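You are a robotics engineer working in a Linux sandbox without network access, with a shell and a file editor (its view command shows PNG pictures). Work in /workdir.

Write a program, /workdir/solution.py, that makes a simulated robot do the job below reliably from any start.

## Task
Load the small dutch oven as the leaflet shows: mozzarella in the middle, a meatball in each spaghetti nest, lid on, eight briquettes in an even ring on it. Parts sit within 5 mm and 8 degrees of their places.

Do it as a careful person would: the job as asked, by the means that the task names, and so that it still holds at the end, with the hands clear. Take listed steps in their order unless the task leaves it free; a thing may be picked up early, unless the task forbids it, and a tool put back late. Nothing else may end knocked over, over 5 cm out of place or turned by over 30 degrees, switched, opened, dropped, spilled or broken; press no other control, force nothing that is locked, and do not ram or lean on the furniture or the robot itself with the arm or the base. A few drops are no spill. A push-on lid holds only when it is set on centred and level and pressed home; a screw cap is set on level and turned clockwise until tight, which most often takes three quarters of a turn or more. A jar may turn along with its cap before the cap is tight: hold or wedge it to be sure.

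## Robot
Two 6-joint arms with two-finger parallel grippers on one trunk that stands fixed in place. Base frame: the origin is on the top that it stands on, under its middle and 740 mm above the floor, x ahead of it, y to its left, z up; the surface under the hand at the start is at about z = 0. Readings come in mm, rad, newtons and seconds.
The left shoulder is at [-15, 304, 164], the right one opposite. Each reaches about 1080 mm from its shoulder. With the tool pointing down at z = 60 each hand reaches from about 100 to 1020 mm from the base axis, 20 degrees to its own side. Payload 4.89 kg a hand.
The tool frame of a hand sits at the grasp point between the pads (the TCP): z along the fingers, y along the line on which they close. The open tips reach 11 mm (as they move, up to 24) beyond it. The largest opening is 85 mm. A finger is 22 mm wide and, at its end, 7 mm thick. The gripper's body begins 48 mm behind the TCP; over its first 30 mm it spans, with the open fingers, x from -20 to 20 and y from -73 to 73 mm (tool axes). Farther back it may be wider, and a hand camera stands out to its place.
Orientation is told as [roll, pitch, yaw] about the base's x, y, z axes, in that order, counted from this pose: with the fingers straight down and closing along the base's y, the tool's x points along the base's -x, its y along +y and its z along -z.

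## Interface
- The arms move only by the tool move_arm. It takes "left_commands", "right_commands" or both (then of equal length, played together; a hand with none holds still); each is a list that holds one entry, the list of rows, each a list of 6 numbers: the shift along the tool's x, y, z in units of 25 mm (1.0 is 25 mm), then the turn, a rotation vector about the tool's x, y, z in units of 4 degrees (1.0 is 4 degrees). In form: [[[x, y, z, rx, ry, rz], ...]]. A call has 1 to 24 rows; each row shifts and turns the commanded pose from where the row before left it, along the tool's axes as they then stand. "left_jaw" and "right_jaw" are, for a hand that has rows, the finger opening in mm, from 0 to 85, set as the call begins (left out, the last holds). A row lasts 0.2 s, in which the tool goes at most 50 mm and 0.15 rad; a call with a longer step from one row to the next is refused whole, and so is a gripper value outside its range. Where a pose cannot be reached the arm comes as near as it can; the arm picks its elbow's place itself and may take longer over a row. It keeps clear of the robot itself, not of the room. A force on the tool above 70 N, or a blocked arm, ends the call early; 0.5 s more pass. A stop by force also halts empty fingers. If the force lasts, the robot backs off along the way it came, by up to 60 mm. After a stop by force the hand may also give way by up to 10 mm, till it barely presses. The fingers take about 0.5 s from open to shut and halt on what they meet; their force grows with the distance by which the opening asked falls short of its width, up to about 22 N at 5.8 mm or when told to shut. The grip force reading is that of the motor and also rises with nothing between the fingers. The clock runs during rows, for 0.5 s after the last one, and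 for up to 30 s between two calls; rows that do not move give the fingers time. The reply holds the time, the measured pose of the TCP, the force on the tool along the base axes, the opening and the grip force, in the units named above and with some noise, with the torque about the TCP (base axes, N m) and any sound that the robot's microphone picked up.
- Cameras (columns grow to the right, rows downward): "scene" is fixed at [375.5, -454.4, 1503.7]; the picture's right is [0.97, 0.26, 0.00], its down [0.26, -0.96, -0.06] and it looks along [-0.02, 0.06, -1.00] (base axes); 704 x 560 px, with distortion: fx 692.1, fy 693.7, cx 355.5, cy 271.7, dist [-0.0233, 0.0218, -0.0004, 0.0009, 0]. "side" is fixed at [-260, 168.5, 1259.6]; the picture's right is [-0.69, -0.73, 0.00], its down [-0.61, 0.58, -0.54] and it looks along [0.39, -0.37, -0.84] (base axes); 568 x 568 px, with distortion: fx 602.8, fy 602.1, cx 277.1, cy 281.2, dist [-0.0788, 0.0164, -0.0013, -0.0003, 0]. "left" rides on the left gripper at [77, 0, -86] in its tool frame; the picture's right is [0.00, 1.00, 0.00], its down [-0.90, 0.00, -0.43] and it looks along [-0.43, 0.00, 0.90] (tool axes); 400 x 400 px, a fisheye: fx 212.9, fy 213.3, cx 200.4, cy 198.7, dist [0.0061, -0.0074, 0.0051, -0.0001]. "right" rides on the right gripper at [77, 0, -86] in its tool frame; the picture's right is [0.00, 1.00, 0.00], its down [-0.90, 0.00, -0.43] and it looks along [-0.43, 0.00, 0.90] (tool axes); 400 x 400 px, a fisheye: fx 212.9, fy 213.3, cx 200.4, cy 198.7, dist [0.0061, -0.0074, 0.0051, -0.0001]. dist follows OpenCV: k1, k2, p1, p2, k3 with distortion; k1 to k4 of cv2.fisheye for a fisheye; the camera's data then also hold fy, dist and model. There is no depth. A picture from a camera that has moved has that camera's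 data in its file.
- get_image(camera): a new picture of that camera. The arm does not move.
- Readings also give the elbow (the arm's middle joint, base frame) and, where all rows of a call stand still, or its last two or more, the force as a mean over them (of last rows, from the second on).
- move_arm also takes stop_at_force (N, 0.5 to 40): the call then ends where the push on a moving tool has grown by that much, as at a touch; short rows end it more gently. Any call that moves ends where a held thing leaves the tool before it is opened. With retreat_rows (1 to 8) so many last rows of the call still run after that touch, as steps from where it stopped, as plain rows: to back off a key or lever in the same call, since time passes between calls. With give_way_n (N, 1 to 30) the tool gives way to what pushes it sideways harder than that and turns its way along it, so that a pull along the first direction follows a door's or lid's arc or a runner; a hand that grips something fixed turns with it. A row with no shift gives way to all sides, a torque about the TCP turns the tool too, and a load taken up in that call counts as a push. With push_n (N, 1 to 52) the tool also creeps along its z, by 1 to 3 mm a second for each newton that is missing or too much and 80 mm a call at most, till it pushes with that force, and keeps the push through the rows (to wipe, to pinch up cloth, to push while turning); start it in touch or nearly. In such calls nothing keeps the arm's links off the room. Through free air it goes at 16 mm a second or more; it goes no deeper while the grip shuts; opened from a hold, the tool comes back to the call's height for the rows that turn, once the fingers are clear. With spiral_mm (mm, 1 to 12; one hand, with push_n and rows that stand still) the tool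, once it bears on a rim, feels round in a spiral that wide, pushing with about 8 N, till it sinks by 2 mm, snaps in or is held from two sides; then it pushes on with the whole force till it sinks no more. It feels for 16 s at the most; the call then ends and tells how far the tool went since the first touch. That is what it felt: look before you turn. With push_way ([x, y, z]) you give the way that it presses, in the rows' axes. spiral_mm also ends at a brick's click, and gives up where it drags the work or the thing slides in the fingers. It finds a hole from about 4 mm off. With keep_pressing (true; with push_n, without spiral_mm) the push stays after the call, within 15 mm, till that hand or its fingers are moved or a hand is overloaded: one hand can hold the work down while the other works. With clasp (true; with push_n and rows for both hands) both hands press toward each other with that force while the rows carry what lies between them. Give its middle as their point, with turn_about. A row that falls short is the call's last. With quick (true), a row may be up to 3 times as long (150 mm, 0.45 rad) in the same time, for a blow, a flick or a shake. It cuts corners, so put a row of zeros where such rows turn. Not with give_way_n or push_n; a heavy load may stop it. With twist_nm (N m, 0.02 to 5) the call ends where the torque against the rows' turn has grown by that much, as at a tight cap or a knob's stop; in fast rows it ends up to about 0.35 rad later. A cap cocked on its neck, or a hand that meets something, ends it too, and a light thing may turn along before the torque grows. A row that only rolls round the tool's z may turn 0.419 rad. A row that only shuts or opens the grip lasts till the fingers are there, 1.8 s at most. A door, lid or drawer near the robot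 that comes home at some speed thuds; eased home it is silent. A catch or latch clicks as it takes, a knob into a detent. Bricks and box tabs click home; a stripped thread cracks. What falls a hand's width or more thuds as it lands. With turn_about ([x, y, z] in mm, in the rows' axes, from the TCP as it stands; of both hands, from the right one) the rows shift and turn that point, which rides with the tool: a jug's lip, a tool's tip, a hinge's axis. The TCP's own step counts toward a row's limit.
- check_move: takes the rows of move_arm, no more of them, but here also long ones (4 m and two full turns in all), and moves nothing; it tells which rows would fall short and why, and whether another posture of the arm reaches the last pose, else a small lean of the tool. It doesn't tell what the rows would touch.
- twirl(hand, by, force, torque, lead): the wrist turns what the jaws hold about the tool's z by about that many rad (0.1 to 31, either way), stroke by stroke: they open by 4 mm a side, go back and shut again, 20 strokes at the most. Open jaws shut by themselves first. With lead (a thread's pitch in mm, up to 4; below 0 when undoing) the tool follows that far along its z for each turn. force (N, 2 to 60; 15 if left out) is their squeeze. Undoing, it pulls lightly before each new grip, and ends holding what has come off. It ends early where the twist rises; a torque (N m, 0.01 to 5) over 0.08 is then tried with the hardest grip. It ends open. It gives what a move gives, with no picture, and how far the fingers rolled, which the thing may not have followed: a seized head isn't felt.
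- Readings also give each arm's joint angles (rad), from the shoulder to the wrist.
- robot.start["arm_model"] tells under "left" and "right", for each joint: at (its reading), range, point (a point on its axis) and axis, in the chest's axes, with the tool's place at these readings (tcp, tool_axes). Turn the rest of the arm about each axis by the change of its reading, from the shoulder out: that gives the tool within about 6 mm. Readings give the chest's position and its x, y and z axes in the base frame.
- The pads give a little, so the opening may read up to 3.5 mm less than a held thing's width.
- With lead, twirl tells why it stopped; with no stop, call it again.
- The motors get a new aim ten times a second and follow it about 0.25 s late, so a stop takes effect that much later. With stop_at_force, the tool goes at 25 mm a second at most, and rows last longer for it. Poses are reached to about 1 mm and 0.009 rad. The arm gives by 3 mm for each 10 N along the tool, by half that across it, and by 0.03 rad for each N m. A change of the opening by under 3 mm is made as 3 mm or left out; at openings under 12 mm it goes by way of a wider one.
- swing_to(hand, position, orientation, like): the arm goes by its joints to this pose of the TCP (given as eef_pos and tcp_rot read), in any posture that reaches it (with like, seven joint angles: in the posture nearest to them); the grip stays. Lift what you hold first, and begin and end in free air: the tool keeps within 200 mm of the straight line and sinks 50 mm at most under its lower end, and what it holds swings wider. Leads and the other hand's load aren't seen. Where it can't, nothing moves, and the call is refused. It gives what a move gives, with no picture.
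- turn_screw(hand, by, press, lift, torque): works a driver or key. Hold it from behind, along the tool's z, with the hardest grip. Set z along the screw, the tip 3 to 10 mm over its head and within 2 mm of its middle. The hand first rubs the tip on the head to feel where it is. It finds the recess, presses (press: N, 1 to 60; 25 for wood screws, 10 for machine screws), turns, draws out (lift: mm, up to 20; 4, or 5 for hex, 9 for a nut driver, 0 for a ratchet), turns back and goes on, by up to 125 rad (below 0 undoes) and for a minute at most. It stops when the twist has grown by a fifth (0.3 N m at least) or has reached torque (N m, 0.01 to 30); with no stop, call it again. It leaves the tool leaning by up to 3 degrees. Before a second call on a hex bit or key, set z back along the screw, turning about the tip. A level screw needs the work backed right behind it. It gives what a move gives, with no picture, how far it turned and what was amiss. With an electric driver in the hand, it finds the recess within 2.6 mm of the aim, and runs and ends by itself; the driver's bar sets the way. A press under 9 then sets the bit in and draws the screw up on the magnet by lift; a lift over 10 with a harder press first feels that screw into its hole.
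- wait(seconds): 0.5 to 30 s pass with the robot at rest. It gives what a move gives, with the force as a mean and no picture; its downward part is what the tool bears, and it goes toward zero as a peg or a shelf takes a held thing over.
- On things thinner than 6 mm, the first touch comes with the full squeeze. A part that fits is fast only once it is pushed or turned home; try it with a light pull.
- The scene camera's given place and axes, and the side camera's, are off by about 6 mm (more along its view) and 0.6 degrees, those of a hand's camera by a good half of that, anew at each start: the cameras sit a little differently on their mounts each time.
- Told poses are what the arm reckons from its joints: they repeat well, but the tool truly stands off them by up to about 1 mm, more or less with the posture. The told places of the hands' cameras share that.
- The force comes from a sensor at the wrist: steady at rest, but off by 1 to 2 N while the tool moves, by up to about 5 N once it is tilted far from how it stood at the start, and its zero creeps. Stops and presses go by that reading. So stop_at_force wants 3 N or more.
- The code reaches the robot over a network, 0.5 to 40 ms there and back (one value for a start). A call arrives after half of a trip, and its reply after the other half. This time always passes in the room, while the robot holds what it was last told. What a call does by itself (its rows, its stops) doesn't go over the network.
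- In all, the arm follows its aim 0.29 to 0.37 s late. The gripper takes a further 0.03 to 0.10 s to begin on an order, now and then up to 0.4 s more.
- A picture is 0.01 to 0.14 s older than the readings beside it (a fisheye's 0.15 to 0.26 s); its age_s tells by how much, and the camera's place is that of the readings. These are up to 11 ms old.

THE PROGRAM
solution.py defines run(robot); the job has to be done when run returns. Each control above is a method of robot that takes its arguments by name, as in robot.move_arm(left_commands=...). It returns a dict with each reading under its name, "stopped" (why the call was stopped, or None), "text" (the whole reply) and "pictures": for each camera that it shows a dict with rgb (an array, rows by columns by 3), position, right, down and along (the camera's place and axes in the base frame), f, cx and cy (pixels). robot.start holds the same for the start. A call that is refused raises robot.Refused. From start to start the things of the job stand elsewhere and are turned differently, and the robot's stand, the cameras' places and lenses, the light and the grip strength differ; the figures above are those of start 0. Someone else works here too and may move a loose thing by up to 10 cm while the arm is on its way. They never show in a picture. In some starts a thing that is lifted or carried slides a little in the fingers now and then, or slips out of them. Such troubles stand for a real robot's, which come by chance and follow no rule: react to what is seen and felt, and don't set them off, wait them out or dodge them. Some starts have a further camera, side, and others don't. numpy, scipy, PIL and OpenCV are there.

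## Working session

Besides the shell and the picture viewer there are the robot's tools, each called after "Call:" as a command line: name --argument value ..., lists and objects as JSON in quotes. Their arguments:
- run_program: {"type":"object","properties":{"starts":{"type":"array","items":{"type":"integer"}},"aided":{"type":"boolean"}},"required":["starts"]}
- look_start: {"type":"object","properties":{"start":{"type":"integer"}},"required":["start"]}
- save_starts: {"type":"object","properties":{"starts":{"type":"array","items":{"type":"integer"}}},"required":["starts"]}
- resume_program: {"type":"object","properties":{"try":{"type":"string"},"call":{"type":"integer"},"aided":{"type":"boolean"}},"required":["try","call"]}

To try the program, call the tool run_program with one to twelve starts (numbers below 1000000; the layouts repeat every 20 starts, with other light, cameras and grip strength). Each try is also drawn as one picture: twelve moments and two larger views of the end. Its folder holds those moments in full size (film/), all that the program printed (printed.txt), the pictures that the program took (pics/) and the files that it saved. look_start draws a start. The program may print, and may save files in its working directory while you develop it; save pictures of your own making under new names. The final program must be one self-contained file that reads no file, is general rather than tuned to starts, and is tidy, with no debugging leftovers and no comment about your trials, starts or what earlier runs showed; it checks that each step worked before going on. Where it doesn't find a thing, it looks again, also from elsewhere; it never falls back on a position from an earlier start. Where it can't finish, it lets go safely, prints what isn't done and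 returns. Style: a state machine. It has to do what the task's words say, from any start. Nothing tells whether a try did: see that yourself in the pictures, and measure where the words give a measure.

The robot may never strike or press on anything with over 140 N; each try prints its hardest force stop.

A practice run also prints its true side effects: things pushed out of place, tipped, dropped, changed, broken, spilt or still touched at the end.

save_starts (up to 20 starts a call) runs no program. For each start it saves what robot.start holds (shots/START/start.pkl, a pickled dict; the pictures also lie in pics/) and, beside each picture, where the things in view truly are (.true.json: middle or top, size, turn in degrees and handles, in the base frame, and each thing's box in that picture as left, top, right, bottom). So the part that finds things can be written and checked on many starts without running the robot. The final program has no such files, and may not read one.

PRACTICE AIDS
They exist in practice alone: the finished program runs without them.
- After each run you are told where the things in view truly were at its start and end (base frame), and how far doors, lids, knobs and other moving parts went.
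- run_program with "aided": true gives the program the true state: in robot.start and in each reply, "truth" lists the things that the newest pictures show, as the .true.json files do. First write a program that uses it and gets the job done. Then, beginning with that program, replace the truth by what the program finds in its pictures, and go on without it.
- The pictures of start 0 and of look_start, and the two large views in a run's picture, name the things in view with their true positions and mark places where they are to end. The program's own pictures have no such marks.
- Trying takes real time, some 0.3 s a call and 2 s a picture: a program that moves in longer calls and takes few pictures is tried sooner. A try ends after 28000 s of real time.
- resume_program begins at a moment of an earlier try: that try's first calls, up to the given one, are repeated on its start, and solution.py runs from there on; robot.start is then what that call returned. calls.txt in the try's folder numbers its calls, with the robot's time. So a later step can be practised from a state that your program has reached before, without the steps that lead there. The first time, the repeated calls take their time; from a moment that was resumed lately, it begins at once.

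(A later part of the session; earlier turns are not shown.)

Call:
run_program --starts '[115,116,117,118,119,120,121,122,123,124,125,126]' --aided true

```text
start 115: the program ran to its end; ended at 804 s after 479 calls; force stops 0; side effects: none; picture: runs/046_start115/film.png
truly, at the start (base frame, mm): small oven lid middle [259.0, -297.0, 26.0], turned 97.0 degrees; mozzarella piece middle [206.0, 410.0, 15.0], turned 78.0 degrees; spaghetti nest middle [272.0, 388.0, 17.0], turned -102.0 degrees; frozen meatball middle [193.0, 352.0, 18.0], turned -102.0 degrees; spaghetti nest middle [255.0, 308.0, 17.0], turned -32.0 degrees; frozen meatball middle [180.0, 293.0, 18.0], turned -2.0 degrees; spaghetti nest middle [238.0, 227.0, 17.0], turned 38.0 degrees; frozen meatball middle [168.0, 234.0, 18.0], turned 98.0 degrees; quick-light briquette middle [448.0, 402.0, 17.0], turned -91.0 degrees; quick-light briquette middle [446.0, 334.0, 17.0], turned -87.0 degrees; quick-light briquette middle [443.0, 266.0, 17.0], turned -94.0 degrees; quick-light briquette middle [441.0, 198.0, 17.0], turned -97.0 degrees; quick-light briquette middle [516.0, 400.0, 17.0], turned -99.0 degrees; quick-light briquette middle [514.0, 332.0, 17.0], turned -98.0 degrees; quick-light briquette middle [511.0, 264.0, 17.0], turned -93.0 degrees; quick-light briquette middle [509.0, 196.0, 17.0], turned -99.0 degrees
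truly, at the end (base frame, mm): small oven lid middle [325.0, 0.0, 124.0], turned 90.0 degrees; mozzarella piece middle [324.0, 0.0, 44.0], turned 48.0 degrees; spaghetti nest middle [299.0, -46.0, 46.0], turned -42.0 degrees; frozen meatball middle [299.0, -45.0, 58.0], turned -59.0 degrees; spaghetti nest middle [299.0, 44.0, 46.0], turned -62.0 degrees; frozen meatball middle [299.0, 44.0, 58.0], turned -61.0 degrees; spaghetti nest middle [377.0, -1.0, 46.0], turned -97.0 degrees; frozen meatball middle [378.0, -2.0, 58.0], turned 143.0 degrees; quick-light briquette middle [323.0, 72.0, 123.0], turned -1.0 degrees; quick-light briquette middle [374.0, -49.0, 123.0], turned 45.0 degrees; quick-light briquette middle [323.0, -70.0, 123.0], turned 0.0 degrees; quick-light briquette middle [274.0, -51.0, 123.0], turned 45.0 degrees; quick-light briquette middle [374.0, 52.0, 123.0], turned -45.0 degrees; quick-light briquette middle [395.0, 1.0, 123.0], turned -90.0 degrees; quick-light briquette middle [273.0, 52.0, 123.0], turned -135.0 degrees; quick-light briquette middle [254.0, 1.0, 123.0], turned -90.0 degrees
The oven is loaded.
time 804 calls 479 pics 74 cpu 69 snags 0 retries {} repeats []

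start 116: the program ran to its end; ended at 959 s after 548 calls; force stops 0; side effects: none; picture: runs/046_start116/film.png
truly, at the start (base frame, mm): small oven lid middle [290.0, -481.0, 26.0], turned -159.0 degrees; mozzarella piece middle [159.0, 192.0, 15.0], turned 87.0 degrees; spaghetti nest middle [229.0, 180.0, 17.0], turned -93.0 degrees; frozen meatball middle [156.0, 132.0, 18.0], turned -93.0 degrees; spaghetti nest middle [224.0, 98.0, 17.0], turned -23.0 degrees; frozen meatball middle [152.0, 72.0, 18.0], turned 7.0 degrees; spaghetti nest middle [219.0, 16.0, 17.0], turned 47.0 degrees; frozen meatball middle [149.0, 12.0, 18.0], turned 107.0 degrees; quick-light briquette middle [416.0, 201.0, 17.0], turned -84.0 degrees; quick-light briquette middle [422.0, 134.0, 17.0], turned -80.0 degrees; quick-light briquette middle [428.0, 66.0, 17.0], turned -87.0 degrees; quick-light briquette middle [434.0, -2.0, 17.0], turned -90.0 degrees; quick-light briquette middle [484.0, 207.0, 17.0], turned -92.0 degrees; quick-light briquette middle [490.0, 139.0, 17.0], turned -91.0 degrees; quick-light briquette middle [495.0, 72.0, 17.0], turned -86.0 degrees; quick-light briquette middle [501.0, 4.0, 17.0], turned -92.0 degrees
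truly, at the end (base frame, mm): small oven lid middle [327.0, -199.0, 124.0], turned -90.0 degrees; mozzarella piece middle [327.0, -200.0, 44.0], turned 101.0 degrees; spaghetti nest middle [301.0, -245.0, 46.0], turned 57.0 degrees; frozen meatball middle [302.0, -245.0, 58.0], turned 106.0 degrees; spaghetti nest middle [300.0, -156.0, 46.0], turned -68.0 degrees; frozen meatball middle [378.0, -200.0, 58.0], turned -26.0 degrees; spaghetti nest middle [380.0, -201.0, 46.0], turned -80.0 degrees; frozen meatball middle [299.0, -155.0, 58.0], turned 62.0 degrees; quick-light briquette middle [398.0, -199.0, 123.0], turned -91.0 degrees; quick-light briquette middle [376.0, -249.0, 123.0], turned -134.0 degrees; quick-light briquette middle [255.0, -199.0, 123.0], turned 90.0 degrees; quick-light briquette middle [276.0, -250.0, 123.0], turned -135.0 degrees; quick-light briquette middle [377.0, -150.0, 123.0], turned -45.0 degrees; quick-light briquette middle [325.0, -129.0, 123.0], turned -90.0 degrees; quick-light briquette middle [275.0, -149.0, 123.0], turned -135.0 degrees; quick-light briquette middle [325.0, -270.0, 123.0], turned -90.0 degrees
place: the nest is no longer in the hand
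The oven is loaded.
time 959 calls 548 pics 83 cpu 109 snags 1 retries {1: 2} repeats []

start 117: the program ran to its end; ended at 897 s after 568 calls; force stops 0; side effects: none; picture: runs/046_start117/film.png
truly, at the start (base frame, mm): small oven lid middle [183.0, -797.0, 26.0], turned 161.0 degrees; mozzarella piece middle [153.0, -133.0, 15.0], turned 93.0 degrees; spaghetti nest middle [224.0, -138.0, 17.0], turned -87.0 degrees; frozen meatball middle [156.0, -193.0, 18.0], turned -87.0 degrees; spaghetti nest middle [228.0, -220.0, 17.0], turned -17.0 degrees; frozen meatball middle [159.0, -253.0, 18.0], turned 13.0 degrees; spaghetti nest middle [232.0, -301.0, 17.0], turned 53.0 degrees; frozen meatball middle [162.0, -313.0, 18.0], turned 113.0 degrees; quick-light briquette middle [430.0, -106.0, 17.0], turned -79.0 degrees; quick-light briquette middle [443.0, -173.0, 17.0], turned -74.0 degrees; quick-light briquette middle [455.0, -240.0, 17.0], turned -81.0 degrees; quick-light briquette middle [468.0, -306.0, 17.0], turned -84.0 degrees; quick-light briquette middle [497.0, -93.0, 17.0], turned -86.0 degrees; quick-light briquette middle [510.0, -160.0, 17.0], turned -85.0 degrees; quick-light briquette middle [522.0, -227.0, 17.0], turned -80.0 degrees; quick-light briquette middle [535.0, -294.0, 17.0], turned -86.0 degrees
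truly, at the end (base frame, mm): small oven lid middle [325.0, -499.0, 124.0], turned -90.0 degrees; mozzarella piece middle [324.0, -499.0, 44.0], turned 32.0 degrees; spaghetti nest middle [298.0, -545.0, 46.0], turned -66.0 degrees; frozen meatball middle [376.0, -498.0, 58.0], turned -164.0 degrees; spaghetti nest middle [375.0, -499.0, 46.0], turned -63.0 degrees; frozen meatball middle [298.0, -453.0, 58.0], turned -61.0 degrees; spaghetti nest middle [299.0, -454.0, 46.0], turned -52.0 degrees; frozen meatball middle [299.0, -546.0, 58.0], turned 56.0 degrees; quick-light briquette middle [397.0, -499.0, 123.0], turned -90.0 degrees; quick-light briquette middle [253.0, -500.0, 123.0], turned -90.0 degrees; quick-light briquette middle [274.0, -450.0, 123.0], turned -45.0 degrees; quick-light briquette middle [274.0, -550.0, 123.0], turned -135.0 degrees; quick-light briquette middle [375.0, -449.0, 123.0], turned -135.0 degrees; quick-light briquette middle [323.0, -428.0, 123.0], turned -180.0 degrees; quick-light briquette middle [375.0, -550.0, 123.0], turned -135.0 degrees; quick-light briquette middle [324.0, -570.0, 123.0], turned -180.0 degrees
The oven is loaded.
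time 896 calls 568 pics 71 cpu 67 snags 0 retries {} repeats []

start 118: the program ran to its end; ended at 940 s after 576 calls; force stops 0; side effects: none; picture: runs/046_start118/film.png
truly, at the start (base frame, mm): small oven lid middle [306.0, -376.0, 26.0], turned 106.0 degrees; mozzarella piece middle [235.0, 273.0, 15.0], turned 83.0 degrees; spaghetti nest middle [304.0, 256.0, 17.0], turned -97.0 degrees; frozen meatball middle [228.0, 213.0, 18.0], turned -97.0 degrees; spaghetti nest middle [294.0, 175.0, 17.0], turned -27.0 degrees; frozen meatball middle [221.0, 153.0, 18.0], turned 3.0 degrees; spaghetti nest middle [284.0, 93.0, 17.0], turned 43.0 degrees; frozen meatball middle [214.0, 94.0, 18.0], turned 103.0 degrees; quick-light briquette middle [442.0, 302.0, 17.0], turned -83.0 degrees; quick-light briquette middle [449.0, 234.0, 17.0], turned -79.0 degrees; quick-light briquette middle [456.0, 166.0, 17.0], turned -86.0 degrees; quick-light briquette middle [463.0, 99.0, 17.0], turned -89.0 degrees; quick-light briquette middle [510.0, 308.0, 17.0], turned -91.0 degrees; quick-light briquette middle [517.0, 241.0, 17.0], turned -90.0 degrees; quick-light briquette middle [523.0, 173.0, 17.0], turned -85.0 degrees; quick-light briquette middle [530.0, 106.0, 17.0], turned -91.0 degrees
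truly, at the end (base frame, mm): small oven lid middle [325.0, -100.0, 124.0], turned 90.0 degrees; mozzarella piece middle [325.0, -101.0, 44.0], turned 54.0 degrees; spaghetti nest middle [300.0, -146.0, 46.0], turned 53.0 degrees; frozen meatball middle [299.0, -145.0, 58.0], turned -127.0 degrees; spaghetti nest middle [298.0, -53.0, 46.0], turned -117.0 degrees; frozen meatball middle [299.0, -55.0, 58.0], turned -27.0 degrees; spaghetti nest middle [377.0, -99.0, 46.0], turned 104.0 degrees; frozen meatball middle [376.0, -99.0, 58.0], turned 103.0 degrees; quick-light briquette middle [396.0, -100.0, 123.0], turned -4.0 degrees; quick-light briquette middle [274.0, -52.0, 123.0], turned 45.0 degrees; quick-light briquette middle [254.0, -99.0, 123.0], turned -179.0 degrees; quick-light briquette middle [273.0, -150.0, 123.0], turned 135.0 degrees; quick-light briquette middle [375.0, -49.0, 123.0], turned 46.0 degrees; quick-light briquette middle [324.0, -29.0, 123.0], turned 180.0 degrees; quick-light briquette middle [376.0, -152.0, 123.0], turned -137.0 degrees; quick-light briquette middle [327.0, -170.0, 123.0], turned 90.0 degrees
pick: stopped in row 5 (left hand): the held thing left the tool; the commanded pose is now the measured one
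The oven is loaded.
time 940 calls 576 pics 81 cpu 91 snags 1 retries {6: 2} repeats []

start 119: the program ran to its end; ended at 999 s after 614 calls; force stops 0; side effects: none; picture: runs/046_start119/film.png
truly, at the start (base frame, mm): small oven lid middle [348.0, -413.0, 26.0], turned -116.0 degrees; mozzarella piece middle [185.0, 286.0, 15.0], turned 98.0 degrees; spaghetti nest middle [255.0, 288.0, 17.0], turned -82.0 degrees; frozen meatball middle [193.0, 226.0, 18.0], turned -82.0 degrees; spaghetti nest middle [267.0, 207.0, 17.0], turned -12.0 degrees; frozen meatball middle [202.0, 167.0, 18.0], turned 18.0 degrees; spaghetti nest middle [279.0, 125.0, 17.0], turned 58.0 degrees; frozen meatball middle [211.0, 107.0, 18.0], turned 118.0 degrees; quick-light briquette middle [410.0, 285.0, 17.0], turned -85.0 degrees; quick-light briquette middle [415.0, 218.0, 17.0], turned -81.0 degrees; quick-light briquette middle [420.0, 150.0, 17.0], turned -88.0 degrees; quick-light briquette middle [425.0, 82.0, 17.0], turned -91.0 degrees; quick-light briquette middle [478.0, 290.0, 17.0], turned -93.0 degrees; quick-light briquette middle [483.0, 222.0, 17.0], turned -92.0 degrees; quick-light briquette middle [488.0, 155.0, 17.0], turned -87.0 degrees; quick-light briquette middle [492.0, 87.0, 17.0], turned -93.0 degrees
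truly, at the end (base frame, mm): small oven lid middle [326.0, -100.0, 124.0], turned -90.0 degrees; mozzarella piece middle [325.0, -100.0, 44.0], turned 83.0 degrees; spaghetti nest middle [300.0, -146.0, 46.0], turned -130.0 degrees; frozen meatball middle [299.0, -145.0, 58.0], turned -106.0 degrees; spaghetti nest middle [299.0, -55.0, 46.0], turned 3.0 degrees; frozen meatball middle [299.0, -55.0, 58.0], turned 3.0 degrees; spaghetti nest middle [377.0, -99.0, 46.0], turned 164.0 degrees; frozen meatball middle [377.0, -100.0, 58.0], turned 118.0 degrees; quick-light briquette middle [398.0, -100.0, 123.0], turned 0.0 degrees; quick-light briquette middle [375.0, -151.0, 123.0], turned -44.0 degrees; quick-light briquette middle [254.0, -99.0, 123.0], turned -180.0 degrees; quick-light briquette middle [276.0, -149.0, 123.0], turned -44.0 degrees; quick-light briquette middle [376.0, -49.0, 123.0], turned 46.0 degrees; quick-light briquette middle [325.0, -28.0, 123.0], turned 180.0 degrees; quick-light briquette middle [274.0, -49.0, 123.0], turned -135.0 degrees; quick-light briquette middle [326.0, -170.0, 123.0], turned 0.0 degrees
place: the nest is no longer in the hand
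The oven is loaded.
time 999 calls 614 pics 80 cpu 83 snags 1 retries {3: 2} repeats []

start 120: the program ran to its end; ended at 865 s after 537 calls; force stops 0; side effects: none; picture: runs/046_start120/film.png
truly, at the start (base frame, mm): small oven lid middle [244.0, -683.0, 26.0], turned 104.0 degrees; mozzarella piece middle [240.0, -7.0, 15.0], turned 65.0 degrees; spaghetti nest middle [300.0, -44.0, 17.0], turned -115.0 degrees; frozen meatball middle [214.0, -61.0, 18.0], turned -115.0 degrees; spaghetti nest middle [265.0, -118.0, 17.0], turned -45.0 degrees; frozen meatball middle [188.0, -116.0, 18.0], turned -15.0 degrees; spaghetti nest middle [230.0, -193.0, 17.0], turned 25.0 degrees; frozen meatball middle [163.0, -170.0, 18.0], turned 85.0 degrees; quick-light briquette middle [436.0, -4.0, 17.0], turned -83.0 degrees; quick-light briquette middle [443.0, -72.0, 17.0], turned -79.0 degrees; quick-light briquette middle [450.0, -140.0, 17.0], turned -86.0 degrees; quick-light briquette middle [457.0, -207.0, 17.0], turned -89.0 degrees; quick-light briquette middle [504.0, 3.0, 17.0], turned -91.0 degrees; quick-light briquette middle [511.0, -65.0, 17.0], turned -90.0 degrees; quick-light briquette middle [517.0, -133.0, 17.0], turned -85.0 degrees; quick-light briquette middle [524.0, -200.0, 17.0], turned -91.0 degrees
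truly, at the end (base frame, mm): small oven lid middle [325.0, -400.0, 124.0], turned 89.0 degrees; mozzarella piece middle [325.0, -400.0, 44.0], turned 35.0 degrees; spaghetti nest middle [299.0, -444.0, 46.0], turned 139.0 degrees; frozen meatball middle [378.0, -398.0, 58.0], turned -174.0 degrees; spaghetti nest middle [300.0, -355.0, 46.0], turned 14.0 degrees; frozen meatball middle [298.0, -355.0, 58.0], turned -31.0 degrees; spaghetti nest middle [379.0, -398.0, 46.0], turned 10.0 degrees; frozen meatball middle [299.0, -444.0, 58.0], turned 9.0 degrees; quick-light briquette middle [397.0, -399.0, 123.0], turned -180.0 degrees; quick-light briquette middle [376.0, -450.0, 123.0], turned -135.0 degrees; quick-light briquette middle [325.0, -471.0, 123.0], turned -90.0 degrees; quick-light briquette middle [275.0, -349.0, 123.0], turned 45.0 degrees; quick-light briquette middle [375.0, -349.0, 123.0], turned -135.0 degrees; quick-light briquette middle [324.0, -328.0, 123.0], turned -180.0 degrees; quick-light briquette middle [253.0, -397.0, 123.0], turned 90.0 degrees; quick-light briquette middle [275.0, -450.0, 123.0], turned -45.0 degrees
The oven is loaded.
time 865 calls 537 pics 72 cpu 75 snags 0 retries {} repeats []

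start 121: the program ran to its end; ended at 903 s after 547 calls; force stops 0; side effects: none; picture: runs/046_start121/film.png
truly, at the start (base frame, mm): small oven lid middle [321.0, -518.0, 26.0], turned 98.0 degrees; mozzarella piece middle [195.0, 145.0, 15.0], turned 92.0 degrees; spaghetti nest middle [265.0, 139.0, 17.0], turned -88.0 degrees; frozen meatball middle [197.0, 85.0, 18.0], turned -88.0 degrees; spaghetti nest middle [269.0, 58.0, 17.0], turned -18.0 degrees; frozen meatball middle [200.0, 25.0, 18.0], turned 12.0 degrees; spaghetti nest middle [272.0, -24.0, 17.0], turned 52.0 degrees; frozen meatball middle [203.0, -35.0, 18.0], turned 112.0 degrees; quick-light briquette middle [479.0, 157.0, 17.0], turned -99.0 degrees; quick-light briquette middle [467.0, 90.0, 17.0], turned -95.0 degrees; quick-light briquette middle [456.0, 23.0, 17.0], turned -102.0 degrees; quick-light briquette middle [444.0, -44.0, 17.0], turned -104.0 degrees; quick-light briquette middle [546.0, 145.0, 17.0], turned -106.0 degrees; quick-light briquette middle [534.0, 78.0, 17.0], turned -106.0 degrees; quick-light briquette middle [523.0, 11.0, 17.0], turned -101.0 degrees; quick-light briquette middle [511.0, -56.0, 17.0], turned -106.0 degrees
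truly, at the end (base frame, mm): small oven lid middle [325.0, -250.0, 124.0], turned 90.0 degrees; mozzarella piece middle [326.0, -250.0, 44.0], turned 123.0 degrees; spaghetti nest middle [300.0, -296.0, 46.0], turned 32.0 degrees; frozen meatball middle [301.0, -205.0, 58.0], turned -120.0 degrees; spaghetti nest middle [300.0, -205.0, 46.0], turned -18.0 degrees; frozen meatball middle [377.0, -249.0, 58.0], turned -33.0 degrees; spaghetti nest middle [377.0, -249.0, 46.0], turned -68.0 degrees; frozen meatball middle [301.0, -296.0, 58.0], turned -156.0 degrees; quick-light briquette middle [397.0, -250.0, 123.0], turned -90.0 degrees; quick-light briquette middle [276.0, -199.0, 123.0], turned 135.0 degrees; quick-light briquette middle [326.0, -321.0, 123.0], turned 0.0 degrees; quick-light briquette middle [255.0, -250.0, 123.0], turned -90.0 degrees; quick-light briquette middle [378.0, -200.0, 123.0], turned -45.0 degrees; quick-light briquette middle [377.0, -301.0, 123.0], turned -135.0 degrees; quick-light briquette middle [327.0, -178.0, 123.0], turned -90.0 degrees; quick-light briquette middle [276.0, -300.0, 123.0], turned 135.0 degrees
The oven is loaded.
time 903 calls 547 pics 70 cpu 68 snags 0 retries {} repeats []

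start 122: the program ran to its end; ended at 879 s after 570 calls; force stops 0; side effects: none; picture: runs/046_start122/film.png
truly, at the start (base frame, mm): small oven lid middle [259.0, -828.0, 26.0], turned 150.0 degrees; mozzarella piece middle [225.0, -105.0, 15.0], turned 74.0 degrees; spaghetti nest middle [290.0, -132.0, 17.0], turned -106.0 degrees; frozen meatball middle [208.0, -163.0, 18.0], turned -106.0 degrees; spaghetti nest middle [268.0, -211.0, 17.0], turned -36.0 degrees; frozen meatball middle [192.0, -221.0, 18.0], turned -6.0 degrees; spaghetti nest middle [246.0, -290.0, 17.0], turned 34.0 degrees; frozen meatball middle [176.0, -279.0, 18.0], turned 94.0 degrees; quick-light briquette middle [439.0, -105.0, 17.0], turned -96.0 degrees; quick-light briquette middle [431.0, -173.0, 17.0], turned -92.0 degrees; quick-light briquette middle [422.0, -240.0, 17.0], turned -99.0 degrees; quick-light briquette middle [413.0, -307.0, 17.0], turned -102.0 degrees; quick-light briquette middle [507.0, -114.0, 17.0], turned -104.0 degrees; quick-light briquette middle [498.0, -181.0, 17.0], turned -103.0 degrees; quick-light briquette middle [489.0, -249.0, 17.0], turned -98.0 degrees; quick-light briquette middle [481.0, -316.0, 17.0], turned -104.0 degrees
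truly, at the end (base frame, mm): small oven lid middle [324.0, -500.0, 124.0], turned -89.0 degrees; mozzarella piece middle [325.0, -500.0, 44.0], turned 30.0 degrees; spaghetti nest middle [301.0, -544.0, 46.0], turned 30.0 degrees; frozen meatball middle [378.0, -499.0, 58.0], turned 179.0 degrees; spaghetti nest middle [378.0, -500.0, 46.0], turned -141.0 degrees; frozen meatball middle [299.0, -454.0, 58.0], turned -51.0 degrees; spaghetti nest middle [299.0, -455.0, 46.0], turned -69.0 degrees; frozen meatball middle [301.0, -546.0, 58.0], turned 18.0 degrees; quick-light briquette middle [396.0, -500.0, 123.0], turned -180.0 degrees; quick-light briquette middle [253.0, -500.0, 123.0], turned -90.0 degrees; quick-light briquette middle [274.0, -449.0, 123.0], turned -45.0 degrees; quick-light briquette middle [326.0, -571.0, 123.0], turned -180.0 degrees; quick-light briquette middle [375.0, -449.0, 123.0], turned -134.0 degrees; quick-light briquette middle [324.0, -429.0, 123.0], turned -179.0 degrees; quick-light briquette middle [377.0, -548.0, 123.0], turned -134.0 degrees; quick-light briquette middle [275.0, -551.0, 123.0], turned -44.0 degrees
The oven is loaded.
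time 879 calls 570 pics 70 cpu 64 snags 0 retries {} repeats []

start 123: the program ran to its end; ended at 832 s after 506 calls; force stops 0; side effects: none; picture: runs/046_start123/film.png
truly, at the start (base frame, mm): small oven lid middle [257.0, -683.0, 26.0], turned 159.0 degrees; mozzarella piece middle [177.0, -33.0, 15.0], turned 100.0 degrees; spaghetti nest middle [247.0, -29.0, 17.0], turned -80.0 degrees; frozen meatball middle [187.0, -92.0, 18.0], turned -80.0 degrees; spaghetti nest middle [261.0, -110.0, 17.0], turned -10.0 degrees; frozen meatball middle [197.0, -152.0, 18.0], turned 20.0 degrees; spaghetti nest middle [275.0, -191.0, 17.0], turned 60.0 degrees; frozen meatball middle [208.0, -211.0, 18.0], turned 120.0 degrees; quick-light briquette middle [399.0, -5.0, 17.0], turned -85.0 degrees; quick-light briquette middle [404.0, -73.0, 17.0], turned -81.0 degrees; quick-light briquette middle [409.0, -140.0, 17.0], turned -88.0 degrees; quick-light briquette middle [414.0, -208.0, 17.0], turned -90.0 degrees; quick-light briquette middle [467.0, 0.0, 17.0], turned -92.0 degrees; quick-light briquette middle [472.0, -68.0, 17.0], turned -92.0 degrees; quick-light briquette middle [477.0, -135.0, 17.0], turned -87.0 degrees; quick-light briquette middle [482.0, -203.0, 17.0], turned -92.0 degrees
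truly, at the end (base frame, mm): small oven lid middle [323.0, -399.0, 124.0], turned 90.0 degrees; mozzarella piece middle [326.0, -400.0, 44.0], turned 40.0 degrees; spaghetti nest middle [298.0, -444.0, 46.0], turned 145.0 degrees; frozen meatball middle [377.0, -398.0, 58.0], turned -140.0 degrees; spaghetti nest middle [300.0, -355.0, 46.0], turned -55.0 degrees; frozen meatball middle [300.0, -353.0, 58.0], turned -24.0 degrees; spaghetti nest middle [378.0, -400.0, 46.0], turned -30.0 degrees; frozen meatball middle [299.0, -445.0, 58.0], turned 89.0 degrees; quick-light briquette middle [396.0, -399.0, 123.0], turned -90.0 degrees; quick-light briquette middle [375.0, -450.0, 123.0], turned 135.0 degrees; quick-light briquette middle [252.0, -398.0, 123.0], turned 0.0 degrees; quick-light briquette middle [273.0, -450.0, 123.0], turned -45.0 degrees; quick-light briquette middle [375.0, -349.0, 123.0], turned -135.0 degrees; quick-light briquette middle [324.0, -328.0, 123.0], turned 180.0 degrees; quick-light briquette middle [324.0, -470.0, 123.0], turned 0.0 degrees; quick-light briquette middle [273.0, -349.0, 123.0], turned 135.0 degrees
The oven is loaded.
time 832 calls 506 pics 71 cpu 77 snags 0 retries {} repeats []

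start 124: the program ran to its end; ended at 920 s after 582 calls; force stops 0; side effects: none; picture: runs/046_start124/film.png
truly, at the start (base frame, mm): small oven lid middle [316.0, -404.0, 26.0], turned -39.0 degrees; mozzarella piece middle [138.0, 273.0, 15.0], turned 114.0 degrees; spaghetti nest middle [205.0, 294.0, 17.0], turned -66.0 degrees; frozen meatball middle [162.0, 218.0, 18.0], turned -66.0 degrees; spaghetti nest middle [238.0, 219.0, 17.0], turned 4.0 degrees; frozen meatball middle [187.0, 163.0, 18.0], turned 34.0 degrees; spaghetti nest middle [272.0, 144.0, 17.0], turned 74.0 degrees; frozen meatball middle [211.0, 108.0, 18.0], turned 134.0 degrees; quick-light briquette middle [438.0, 321.0, 17.0], turned -91.0 degrees; quick-light briquette middle [436.0, 253.0, 17.0], turned -87.0 degrees; quick-light briquette middle [434.0, 185.0, 17.0], turned -94.0 degrees; quick-light briquette middle [431.0, 117.0, 17.0], turned -97.0 degrees; quick-light briquette middle [506.0, 318.0, 17.0], turned -99.0 degrees; quick-light briquette middle [504.0, 250.0, 17.0], turned -98.0 degrees; quick-light briquette middle [502.0, 182.0, 17.0], turned -93.0 degrees; quick-light briquette middle [499.0, 114.0, 17.0], turned -99.0 degrees
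truly, at the end (base frame, mm): small oven lid middle [324.0, -102.0, 124.0], turned 90.0 degrees; mozzarella piece middle [325.0, -100.0, 44.0], turned 113.0 degrees; spaghetti nest middle [298.0, -146.0, 46.0], turned 38.0 degrees; frozen meatball middle [298.0, -145.0, 58.0], turned -80.0 degrees; spaghetti nest middle [300.0, -55.0, 46.0], turned 3.0 degrees; frozen meatball middle [298.0, -56.0, 58.0], turned 49.0 degrees; spaghetti nest middle [376.0, -102.0, 46.0], turned 118.0 degrees; frozen meatball middle [377.0, -100.0, 58.0], turned 119.0 degrees; quick-light briquette middle [396.0, -101.0, 123.0], turned -1.0 degrees; quick-light briquette middle [374.0, -152.0, 123.0], turned 45.0 degrees; quick-light briquette middle [326.0, -173.0, 123.0], turned 0.0 degrees; quick-light briquette middle [274.0, -151.0, 123.0], turned 135.0 degrees; quick-light briquette middle [374.0, -50.0, 123.0], turned -45.0 degrees; quick-light briquette middle [324.0, -29.0, 123.0], turned 180.0 degrees; quick-light briquette middle [275.0, -50.0, 123.0], turned -135.0 degrees; quick-light briquette middle [252.0, -99.0, 123.0], turned 180.0 degrees
The oven is loaded.
time 920 calls 582 pics 80 cpu 81 snags 0 retries {15: 2} repeats []

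start 125: the program ran to its end; ended at 1347 s after 781 calls; force stops 1, the hardest at 70 N; side effects: none; picture: runs/046_start125/film.png
truly, at the start (base frame, mm): small oven lid middle [268.0, -320.0, 26.0], turned -87.0 degrees; mozzarella piece middle [220.0, 406.0, 15.0], turned 77.0 degrees; spaghetti nest middle [286.0, 382.0, 17.0], turned -103.0 degrees; frozen meatball middle [206.0, 347.0, 18.0], turned -103.0 degrees; spaghetti nest middle [267.0, 302.0, 17.0], turned -33.0 degrees; frozen meatball middle [192.0, 289.0, 18.0], turned -3.0 degrees; spaghetti nest middle [249.0, 222.0, 17.0], turned 37.0 degrees; frozen meatball middle [179.0, 230.0, 18.0], turned 97.0 degrees; quick-light briquette middle [441.0, 418.0, 17.0], turned -93.0 degrees; quick-light briquette middle [437.0, 351.0, 17.0], turned -88.0 degrees; quick-light briquette middle [432.0, 283.0, 17.0], turned -95.0 degrees; quick-light briquette middle [428.0, 215.0, 17.0], turned -98.0 degrees; quick-light briquette middle [509.0, 414.0, 17.0], turned -100.0 degrees; quick-light briquette middle [505.0, 346.0, 17.0], turned -100.0 degrees; quick-light briquette middle [500.0, 278.0, 17.0], turned -95.0 degrees; quick-light briquette middle [496.0, 211.0, 17.0], turned -100.0 degrees
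truly, at the end (base frame, mm): small oven lid middle [311.0, 162.0, 124.0], turned 101.0 degrees; mozzarella piece middle [311.0, 163.0, 44.0], turned 43.0 degrees; spaghetti nest middle [299.0, 118.0, 46.0], turned -16.0 degrees; frozen meatball middle [299.0, 119.0, 58.0], turned -43.0 degrees; spaghetti nest middle [277.0, 201.0, 46.0], turned -52.0 degrees; frozen meatball middle [279.0, 200.0, 58.0], turned -4.0 degrees; spaghetti nest middle [364.0, 173.0, 46.0], turned -87.0 degrees; frozen meatball middle [364.0, 172.0, 58.0], turned 137.0 degrees; quick-light briquette middle [296.0, 231.0, 123.0], turned -79.0 degrees; quick-light briquette middle [241.0, 148.0, 123.0], turned -78.0 degrees; quick-light briquette middle [271.0, 101.0, 123.0], turned 147.0 degrees; quick-light briquette middle [350.0, 221.0, 123.0], turned -123.0 degrees; quick-light briquette middle [380.0, 176.0, 123.0], turned -78.0 degrees; quick-light briquette middle [370.0, 121.0, 123.0], turned 147.0 degrees; quick-light briquette middle [251.0, 201.0, 123.0], turned -124.0 degrees; quick-light briquette middle [325.0, 91.0, 123.0], turned 13.0 degrees
place: the lid has shifted in the fingers
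measure: the oven isn't where it was
pick: stopped in row 16 (left hand): the force on the tool passed its limit at 70 N (the readings are from after the stop); the commanded pose is now the measured one
The oven is loaded.
time 1347 calls 781 pics 132 cpu 142 snags 4 retries {7: 3, 8: 2, 9: 2, 10: 2, 11: 2, 12: 2, 13: 2, 14: 2, 15: 2} repeats [2]

start 126: the program ran to its end; ended at 970 s after 623 calls; force stops 0; side effects: none; picture: runs/046_start126/film.png
truly, at the start (base frame, mm): small oven lid middle [236.0, -814.0, 26.0], turned 116.0 degrees; mozzarella piece middle [167.0, -115.0, 15.0], turned 106.0 degrees; spaghetti nest middle [237.0, -104.0, 17.0], turned -74.0 degrees; frozen meatball middle [184.0, -173.0, 18.0], turned -74.0 degrees; spaghetti nest middle [259.0, -183.0, 17.0], turned -4.0 degrees; frozen meatball middle [200.0, -231.0, 18.0], turned 26.0 degrees; spaghetti nest middle [281.0, -262.0, 17.0], turned 66.0 degrees; frozen meatball middle [216.0, -288.0, 18.0], turned 126.0 degrees; quick-light briquette middle [418.0, -85.0, 17.0], turned -89.0 degrees; quick-light briquette middle [418.0, -153.0, 17.0], turned -85.0 degrees; quick-light briquette middle [418.0, -221.0, 17.0], turned -92.0 degrees; quick-light briquette middle [417.0, -289.0, 17.0], turned -95.0 degrees; quick-light briquette middle [486.0, -85.0, 17.0], turned -97.0 degrees; quick-light briquette middle [486.0, -153.0, 17.0], turned -96.0 degrees; quick-light briquette middle [486.0, -221.0, 17.0], turned -91.0 degrees; quick-light briquette middle [485.0, -289.0, 17.0], turned -97.0 degrees
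truly, at the end (base frame, mm): small oven lid middle [325.0, -500.0, 124.0], turned 90.0 degrees; mozzarella piece middle [325.0, -500.0, 44.0], turned 30.0 degrees; spaghetti nest middle [300.0, -543.0, 46.0], turned 31.0 degrees; frozen meatball middle [378.0, -500.0, 58.0], turned -151.0 degrees; spaghetti nest middle [299.0, -454.0, 46.0], turned -50.0 degrees; frozen meatball middle [298.0, -453.0, 58.0], turned -20.0 degrees; spaghetti nest middle [378.0, -500.0, 46.0], turned 21.0 degrees; frozen meatball middle [300.0, -545.0, 58.0], turned 66.0 degrees; quick-light briquette middle [396.0, -499.0, 123.0], turned -90.0 degrees; quick-light briquette middle [376.0, -551.0, 123.0], turned -135.0 degrees; quick-light briquette middle [324.0, -570.0, 123.0], turned -90.0 degrees; quick-light briquette middle [253.0, -500.0, 123.0], turned -89.0 degrees; quick-light briquette middle [375.0, -450.0, 123.0], turned -135.0 degrees; quick-light briquette middle [326.0, -429.0, 123.0], turned 90.0 degrees; quick-light briquette middle [273.0, -449.0, 123.0], turned -135.0 degrees; quick-light briquette middle [275.0, -551.0, 123.0], turned -135.0 degrees
The oven is loaded.
time 970 calls 623 pics 78 cpu 72 snags 0 retries {} repeats []
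```

```bash
cd /workdir/runs/046_start125; n=$(grep -n "APPROACH.*lid" trace.txt | head -1 | cut -d: -f1); sed -n "$((n-10)),$((n+150))p" trace.txt | cut -c1-210
```

```text
INSPECT t=471 call=286 left meatball
    pic 40 call 289 left [378.2  15.1 147.5] [15.  12.9]
   oven [325.5   0.6   0. ] 0.1 shift [-0.1 -0.2] done 7 cpu 0.7
      mozz off goal [-1.  -0.3  0. ]  q1.00 err [0.5 0.3 0.4] 
      nest off goal [ 1.5 -0.5  0. ]  q1.00 err [0.9 0.7 0.4] 
      nest off goal [-0.9 -0.7  0. ]  q0.95 err [0.3 0.1 0.4] 
      nest off goal [-0.3  0.2  0. ]  q0.92 err [-0.5  0.8  0.4] 
      meat off goal [ 1.4 -0.1  0. ]  q0.95 err [-0.8  1.4  0.9] 
      meat off goal [ 1.1 -0.9  0. ]  q0.98 err [0.3 0.1 0.9] 
      meat off goal [-0.1 -1.1  0. ]  q1.00 err [0.5 0.7 0.9] 
APPROACH t=474 call=289 left lid
    pic 41 call 295 right [ 319.9 -330.6  154.8] [-14.8  13.3]
   thing [ 267.7 -319.7    0. ] q1.00 err [-0.3  0.3  0. ] y0
PICK t=487 call=295 right lid
      296 jaw 34.00 [ 319.9 -330.6  154.8] F [-0.2  1.1  1.6] w 33.5 g 0.0  
    pic 42 call 299 right [ 268.6 -315.9   87.7] [93.4 21.1]
   lid fit (array([ 267.7, -319.6,    0. ]), 0.0, np.float64(93.0)) [([268.0, -320.0, 26.0], 0, -87.0)]
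      300 rows 4 [ 267.8 -316.7   74.6] F [-0.1  0.4  1. ] w 33.5 g 0.1  
      301 rows 10 [ 267.5 -316.5   52.5] F [ 0.  -0.3  0.5] w 33.5 g 0.0  
      302 jaw 0.00 [ 267.6 -316.5   52.6] F [-0.7 -0.4  1.1] w 14.0 g 30.5  
   thing [ 267.7 -319.6    0. ] q1.00 err [-0.3  0.4  0. ] y0
PLACE t=502 call=303 right lid
    pic 43 call 306 right [329.4   2.  209.3] [90.  21.8]
   lid fit None [([330.0, -21.0, 184.0], 45, -92.0)]
   SNAG the lid has shifted in the fingers
RECOVER t=507 call=306 right lid
PLACE t=510 call=308 right lid
    pic 44 call 311 right [ 266.8 -317.7   90. ] [93.5 21.3]
      312 rows 7 [ 268.2 -316.5   64.3] F [  0.2  -0.2 -10.9] w 14.0 g 31.0  
      313 rows 16 [ 267.7 -316.1   62.9] F [  1.    0.4 -10.9] w 14.0 g 31.1 stopped in row 6 (right hand): the force on the tool changed by as muc 
      314 jaw 30.00 [ 267.8 -316.4   63. ] F [-0.2  0.  -0.1] w 29.7 g 0.1  
INSPECT t=524 call=316 right lid
    pic 45 call 319 right [287.   40.1 148.5] [134.8  13.2]
   oven [325.5   0.6   0. ] 0.1 shift [0. 0.] done 7 cpu 0.5
      mozz off goal [-1.  -0.3  0. ]  q1.00 err [  12.5 -165.7    0.4] 
      nest off goal [ 1.5 -0.5  0. ]  q1.00 err [   3.9 -162.3    0.4] 
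      nest off goal [-0.9 -0.7  0. ]  q0.95 err [  1.3 -71.9   0.4] 
      nest off goal [-0.3  0.2  0. ]  q0.92 err [  80.5 -116.2    0.4] 
      meat off goal [ 1.4 -0.1  0. ]  q0.95 err [  3.2 -71.6   0.9] 
      meat off goal [ 1.1 -0.9  0. ]  q0.98 err [   4.3 -162.9    0.9] 
      meat off goal [-0.1 -1.1  0. ]  q1.00 err [  80.5 -117.3    0.9] 
MEASURE t=528 call=319 right lid
    pic 46 call 322 right [381.5   0.2 266.9] [-0.1 12.9]
   SNAG the oven isn't where it was
   measured oven [312.4 168.7   0. ] 0.1 mount [4.22, 0.43, -2.3, -0.07, 0.42, -0.07]
RECOVER t=534 call=322 right lid
INSPECT t=535 call=323 right lid
   oven [312.4 168.7   0. ] 0.1 shift [0. 0.] done 7 cpu 0.2
      mozz off goal [-1.  -0.3  0. ]  q1.00 err [-0.6  2.4  0.4] 
      nest off goal [ 1.5 -0.5  0. ]  q1.00 err [-9.1  5.9  0.4] 
      nest off goal [-0.9 -0.7  0. ]  q0.95 err [6.3 7.2 0.4] 
      nest off goal [-0.3  0.2  0. ]  q0.92 err [-0.6 -7.1  0.4] 
      meat off goal [ 1.4 -0.1  0. ]  q0.95 err [6.2 7.5 0.9] 
      meat off goal [ 1.1 -0.9  0. ]  q0.98 err [-8.8  5.2  0.9] 
      meat off goal [-0.1 -1.1  0. ]  q1.00 err [-0.6 -7.2  0.9] 
MEASURE t=535 call=323 right lid
    pic 47 call 326 right [365.8 154.3 268. ] [-15.   13.4]
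    pic 48 call 329 right [313.8 111.6 182.5] [-89.9  12.9]
   measured oven [313.2 167.8   0. ] 10.0 mount [4.22, 0.43, -2.3, -0.07, 0.42, -0.07]
INSPECT t=541 call=329 right lid
    pic 49 call 332 right [341.3 216.4 147.6] [60.2 12.8]
   oven [313.  167.9   0. ] 10.0 shift [0. 0.] done 7 cpu 0.7
      mozz off goal [-0.8 -0.8  0. ]  q0.97 err [0.2 1.1 0.4] 
      nest off goal [-0.6 -0.8  0. ]  q1.00 err [-0.2  1.1  0.4] 
      nest off goal [ 1.5 -0.4  0. ]  q1.00 err [-0.4  1.3  0.4] 
      nest off goal [ 0.1 -0.1  0. ]  q1.00 err [-0.4  0.9  0.4] 
      meat off goal [ 1.6 -0.4  0. ]  q1.00 err [-0.3  1.2  0.9] 
      meat off goal [ 1.5 -0.9  0. ]  q1.00 err [0.3 0.7 0.9] 
      meat off goal [ 0.3 -1.1  0. ]  q1.00 err [-0.1  0.8  0.9] 
APPROACH t=547 call=332 right lid
    pic 50 call 335 right [ 321.7 -317.9  154.8] [-0.  12.7]
   thing [ 268.5 -328.7    0. ] q1.00 err [-0.5  0.3  0. ] y1
PICK t=557 call=335 right lid
      336 jaw 34.00 [ 321.6 -318.4  154.8] F [-0.4  1.2  1.3] w 34.3 g 0.1  
    pic 51 call 339 right [ 267.4 -324.5   87.7] [93.9 28. ]
   lid fit (array([ 268.5, -328.7,    0. ]), 0.0, np.float64(92.5)) [([269.0, -329.0, 26.0], 0, -87.0)]
      340 rows 4 [ 268.3 -324.7   73.9] F [-0.2 -0.8  0.3] w 34.3 g 0.1  
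      341 rows 10 [ 268.5 -324.9   52.9] F [ 0.1 -0.5  0.7] w 34.3 g 0.1  
      342 jaw 0.00 [ 268.3 -324.8   52.9] F [-1.8  1.2  0.7] w 14.0 g 31.3  
   thing [ 268.5 -328.7    0. ] q1.00 err [-0.5  0.3  0. ] y1
PLACE t=572 call=343 right lid
    pic 52 call 347 right [315.6 164.6 199.5] [-80.2  27.6]
   lid fit (array([309. , 196.5, 144.9]), 0.0, np.float64(94.5)) [([314.0, 175.0, 165.0], 23, 100.0)]
   SNAG the lid has shifted in the fingers
RECOVER t=581 call=347 right lid
PLACE t=584 call=349 right lid
    pic 53 call 353 right [ 269.2 -315.3   86.9] [93.6 27.5]
      354 rows 6 [ 268.4 -315.8   64.4] F [ -0.5  -1.3 -10.5] w 14.0 g 30.9  
      355 rows 17 [ 267.4 -314.7   57.2] F [  0.5  -0.2 -10.8] w 14.0 g 31.3 stopped in row 12 (right hand): the force on the tool changed by as mu 
      356 jaw 30.00 [ 268.2 -315.1   57.2] F [ 0.  -0.6  0.3] w 29.7 g 0.1  
INSPECT t=603 call=358 right lid
    pic 54 call 361 right [361.8 195.5 148.7] [30.  12.7]
   oven [313.3 167.9   0. ] 10.0 shift [0. 0.] done 7 cpu 0.7
      mozz off goal [-0.7 -0.9  0. ]  q1.00 err [0.6 1.  0.4] 
      nest off goal [-0.6 -0.9  0. ]  q1.00 err [0.1 1.1 0.4] 
      nest off goal [ 1.6 -0.5  0. ]  q1.00 err [0.  1.3 0.4] 
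      nest off goal [ 0.  -0.2  0. ]  q1.00 err [-0.2  0.8  0.4] 
      meat off goal [ 1.5 -0.3  0. ]  q0.97 err [-0.1  1.2  0.9] 
      meat off goal [ 1.5 -0.8  0. ]  q1.00 err [0.8 0.8 0.9] 
      meat off goal [ 0.3 -1.   0. ]  q1.00 err [0.1 0.9 0.9] 
APPROACH t=608 call=361 right lid
    pic 55 call 364 right [ 319.5 -332.4  153.6] [-14.9  13. ]
   thing [ 267.5 -319.1    0. ] q1.00 err [-0.5  0.9  0. ] y0
PICK t=618 call=364 right lid
      365 jaw 34.00 [ 319.6 -332.4  153.6] F [-0.3  1.3  1.5] w 33.5 g 0.1  
    pic 56 call 368 right [ 267.4 -316.8   88.7] [93.6 21.4]
   lid fit (array([ 267.5, -319.1,    0. ]), 0.0, np.float64(93.5)) [([268.0, -320.0, 26.0], 0, -86.0)]
      369 rows 4 [ 267.4 -316.2   74. ] F [-0.4  0.2  0.6] w 33.5 g 0.0  
      370 rows 10 [ 267.4 -315.1   53. ] F [0.1 0.  0.6] w 33.5 g 0.1  
      371 jaw 0.00 [ 267.3 -315.    53.1] F [0.6 0.4 0.5] w 14.0 g 30.9  
   thing [ 267.5 -319.1    0. ] q1.00 err [-0.5  0.9  0. ] y0
PLACE t=633 call=372 right lid
    pic 57 call 376 right [315.3 164.6 199.9] [-79.9  21. ]
   lid fit (array([314.2, 170.1, 147.7]), 0.0, np.float64(94.5)) [([314.0, 169.0, 172.0], 0, 100.0)]
      377 rows 9 [313.6 165.1 164.8] F [ -0.3   1.2 -10.6] w 14.0 g 30.9  
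      378 rows 18 [313.4 165.5 152.2] F [ -0.4  -0.2 -10.4] w 14.0 g 31.1 stopped in row 18 (right hand): the force on the tool changed by as mu 
      379 jaw 30.00 [313.3 165.4 152.3] F [-1.1  1.2  1.6] w 30.5 g 0.1  
INSPECT t=653 call=381 right lid
    pic 58 call 384 right [327.5 114.2 224. ] [-75.1  13.3]
   oven [313.3 167.9   0. ] 10.0 shift [0. 0.] done 8 cpu 0.5
      lid off goal [-1.1  2.6  0. ] 0 q1.00 err [-0.8  0.5  0. ] y0 
APPROACH t=655 call=384 right briquette
    pic 59 call 387 right [472.6 243.6  95.3] [-45.   12.7]
   thing [432.8 283.2   4. ] q1.00 err [0.8 0.2 0. ] y-0
PICK t=659 call=387 right briquette
      388 jaw 50.50 [472.6 243.6  95.4] F [-0.9  0.8  1.6] w 51.3 g 0.0  
    pic 60 call 391 right [432.4 283.2  70.1] [-95.2   0. ]
      392 rows 4 [433.4 282.9  58.5] F [-0.6  0.9  1.3] w 51.3 g 0.0  
      393 rows 11 [432.2 283.   35.7] F [-0.7  0.6  1.1] w 50.8 g 0.0  
      394 jaw 35.00 [432.1 283.   35.9] F [-0.9  0.2  3.4] w 40.8 g 18.4  
   thing [432.7 283.3   4.4] q1.00 err [0.7 0.3 0.4] y-0
PLACE t=673 call=395 right briquette
    pic 61 call 399 right [273.1 111.1 192.6] [55.3  0.3]
   in hand [0.  0.1 0.2] tilt 0 yaw -0
      400 rows 9 [271.9 111.1 153.2] F [-0.7  0.5  1.1] w 40.8 g 18.2  
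      401 rows 14 [271.9 110.8 141.5] F [-0.2  0.6  1.2] w 40.8 g 18.1  
      402 jaw 45.00 [271.8 110.8 141.5] F [-0.2  0.5  1.5] w 44.8 g 0.1  
INSPECT t=692 call=404 right briquette
    pic 62 call 407 right [369.1 167.2 224. ] [-0.1 13.1]
   oven [313.1 168.2   0. ] 10.0 shift [ 0.3 -0.2] done 9 cpu 0.8
      lid off goal [-1.1  2.6  0. ] 0 q1.00 err [-1.   0.7  0. ] y0 
      briq off goal [ 0.4 -0.3  0. ] 0 q1.00 err [ 0.1 -0.3  0.2] y0 
APPROACH t=696 call=407 right briquette
    pic 63 call 410 right [437.8 296.   97.3] [-90.  13.]
   thing [437.  351.1   4. ] q1.00 err [0.  0.1 0. ] y-0
PICK t=702 call=410 right briquette
      411 jaw 50.50 [437.5 296.3  97.4] F [-1.2  1.3  1.2] w 50.8 g 0.1  
    pic 64 call 415 right [437.5 349.1  70. ] [91.6 -7. ]
      416 rows 4 [437.2 348.9  58.1] F [-0.6  1.1  1.3] w 50.8 g 0.0  
      417 rows 10 [437.  349.   36.6] F [-0.6  1.   1.5] w 50.8 g 0.0  
      418 jaw 35.00 [437.  349.   36.7] F [-0.8  1.1  1.5] w 40.8 g 17.9  
   thing [437.  351.1   4.8] q1.00 err [-0.   0.1  0.8] y-0
PLACE t=720 call=419 right briquette
    pic 65 call 422 right [241.7 155.3 190.4] [99.7 -7. ]
   in hand [0.6 0.4 1.1] tilt 0 yaw -1
      423 rows 9 [242.5 155.2 153.2] F [-0.8  0.7  1.3] w 40.8 g 18.0  
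      424 rows 14 [242.4 155.5 142.5] F [-0.9  0.4  4.1] w 40.8 g 18.2  
      425 jaw 45.00 [242.5 155.5 141.6] F [-0.4  1.1  1.7] w 45.1 g 0.0  
INSPECT t=737 call=427 right briquette
    pic 66 call 430 right [369.  167.8 224.6] [-0.3 12.9]
   oven [313.2 168.    0. ] 10.0 shift [ 0.1 -0.3] done 10 cpu 0.8
```

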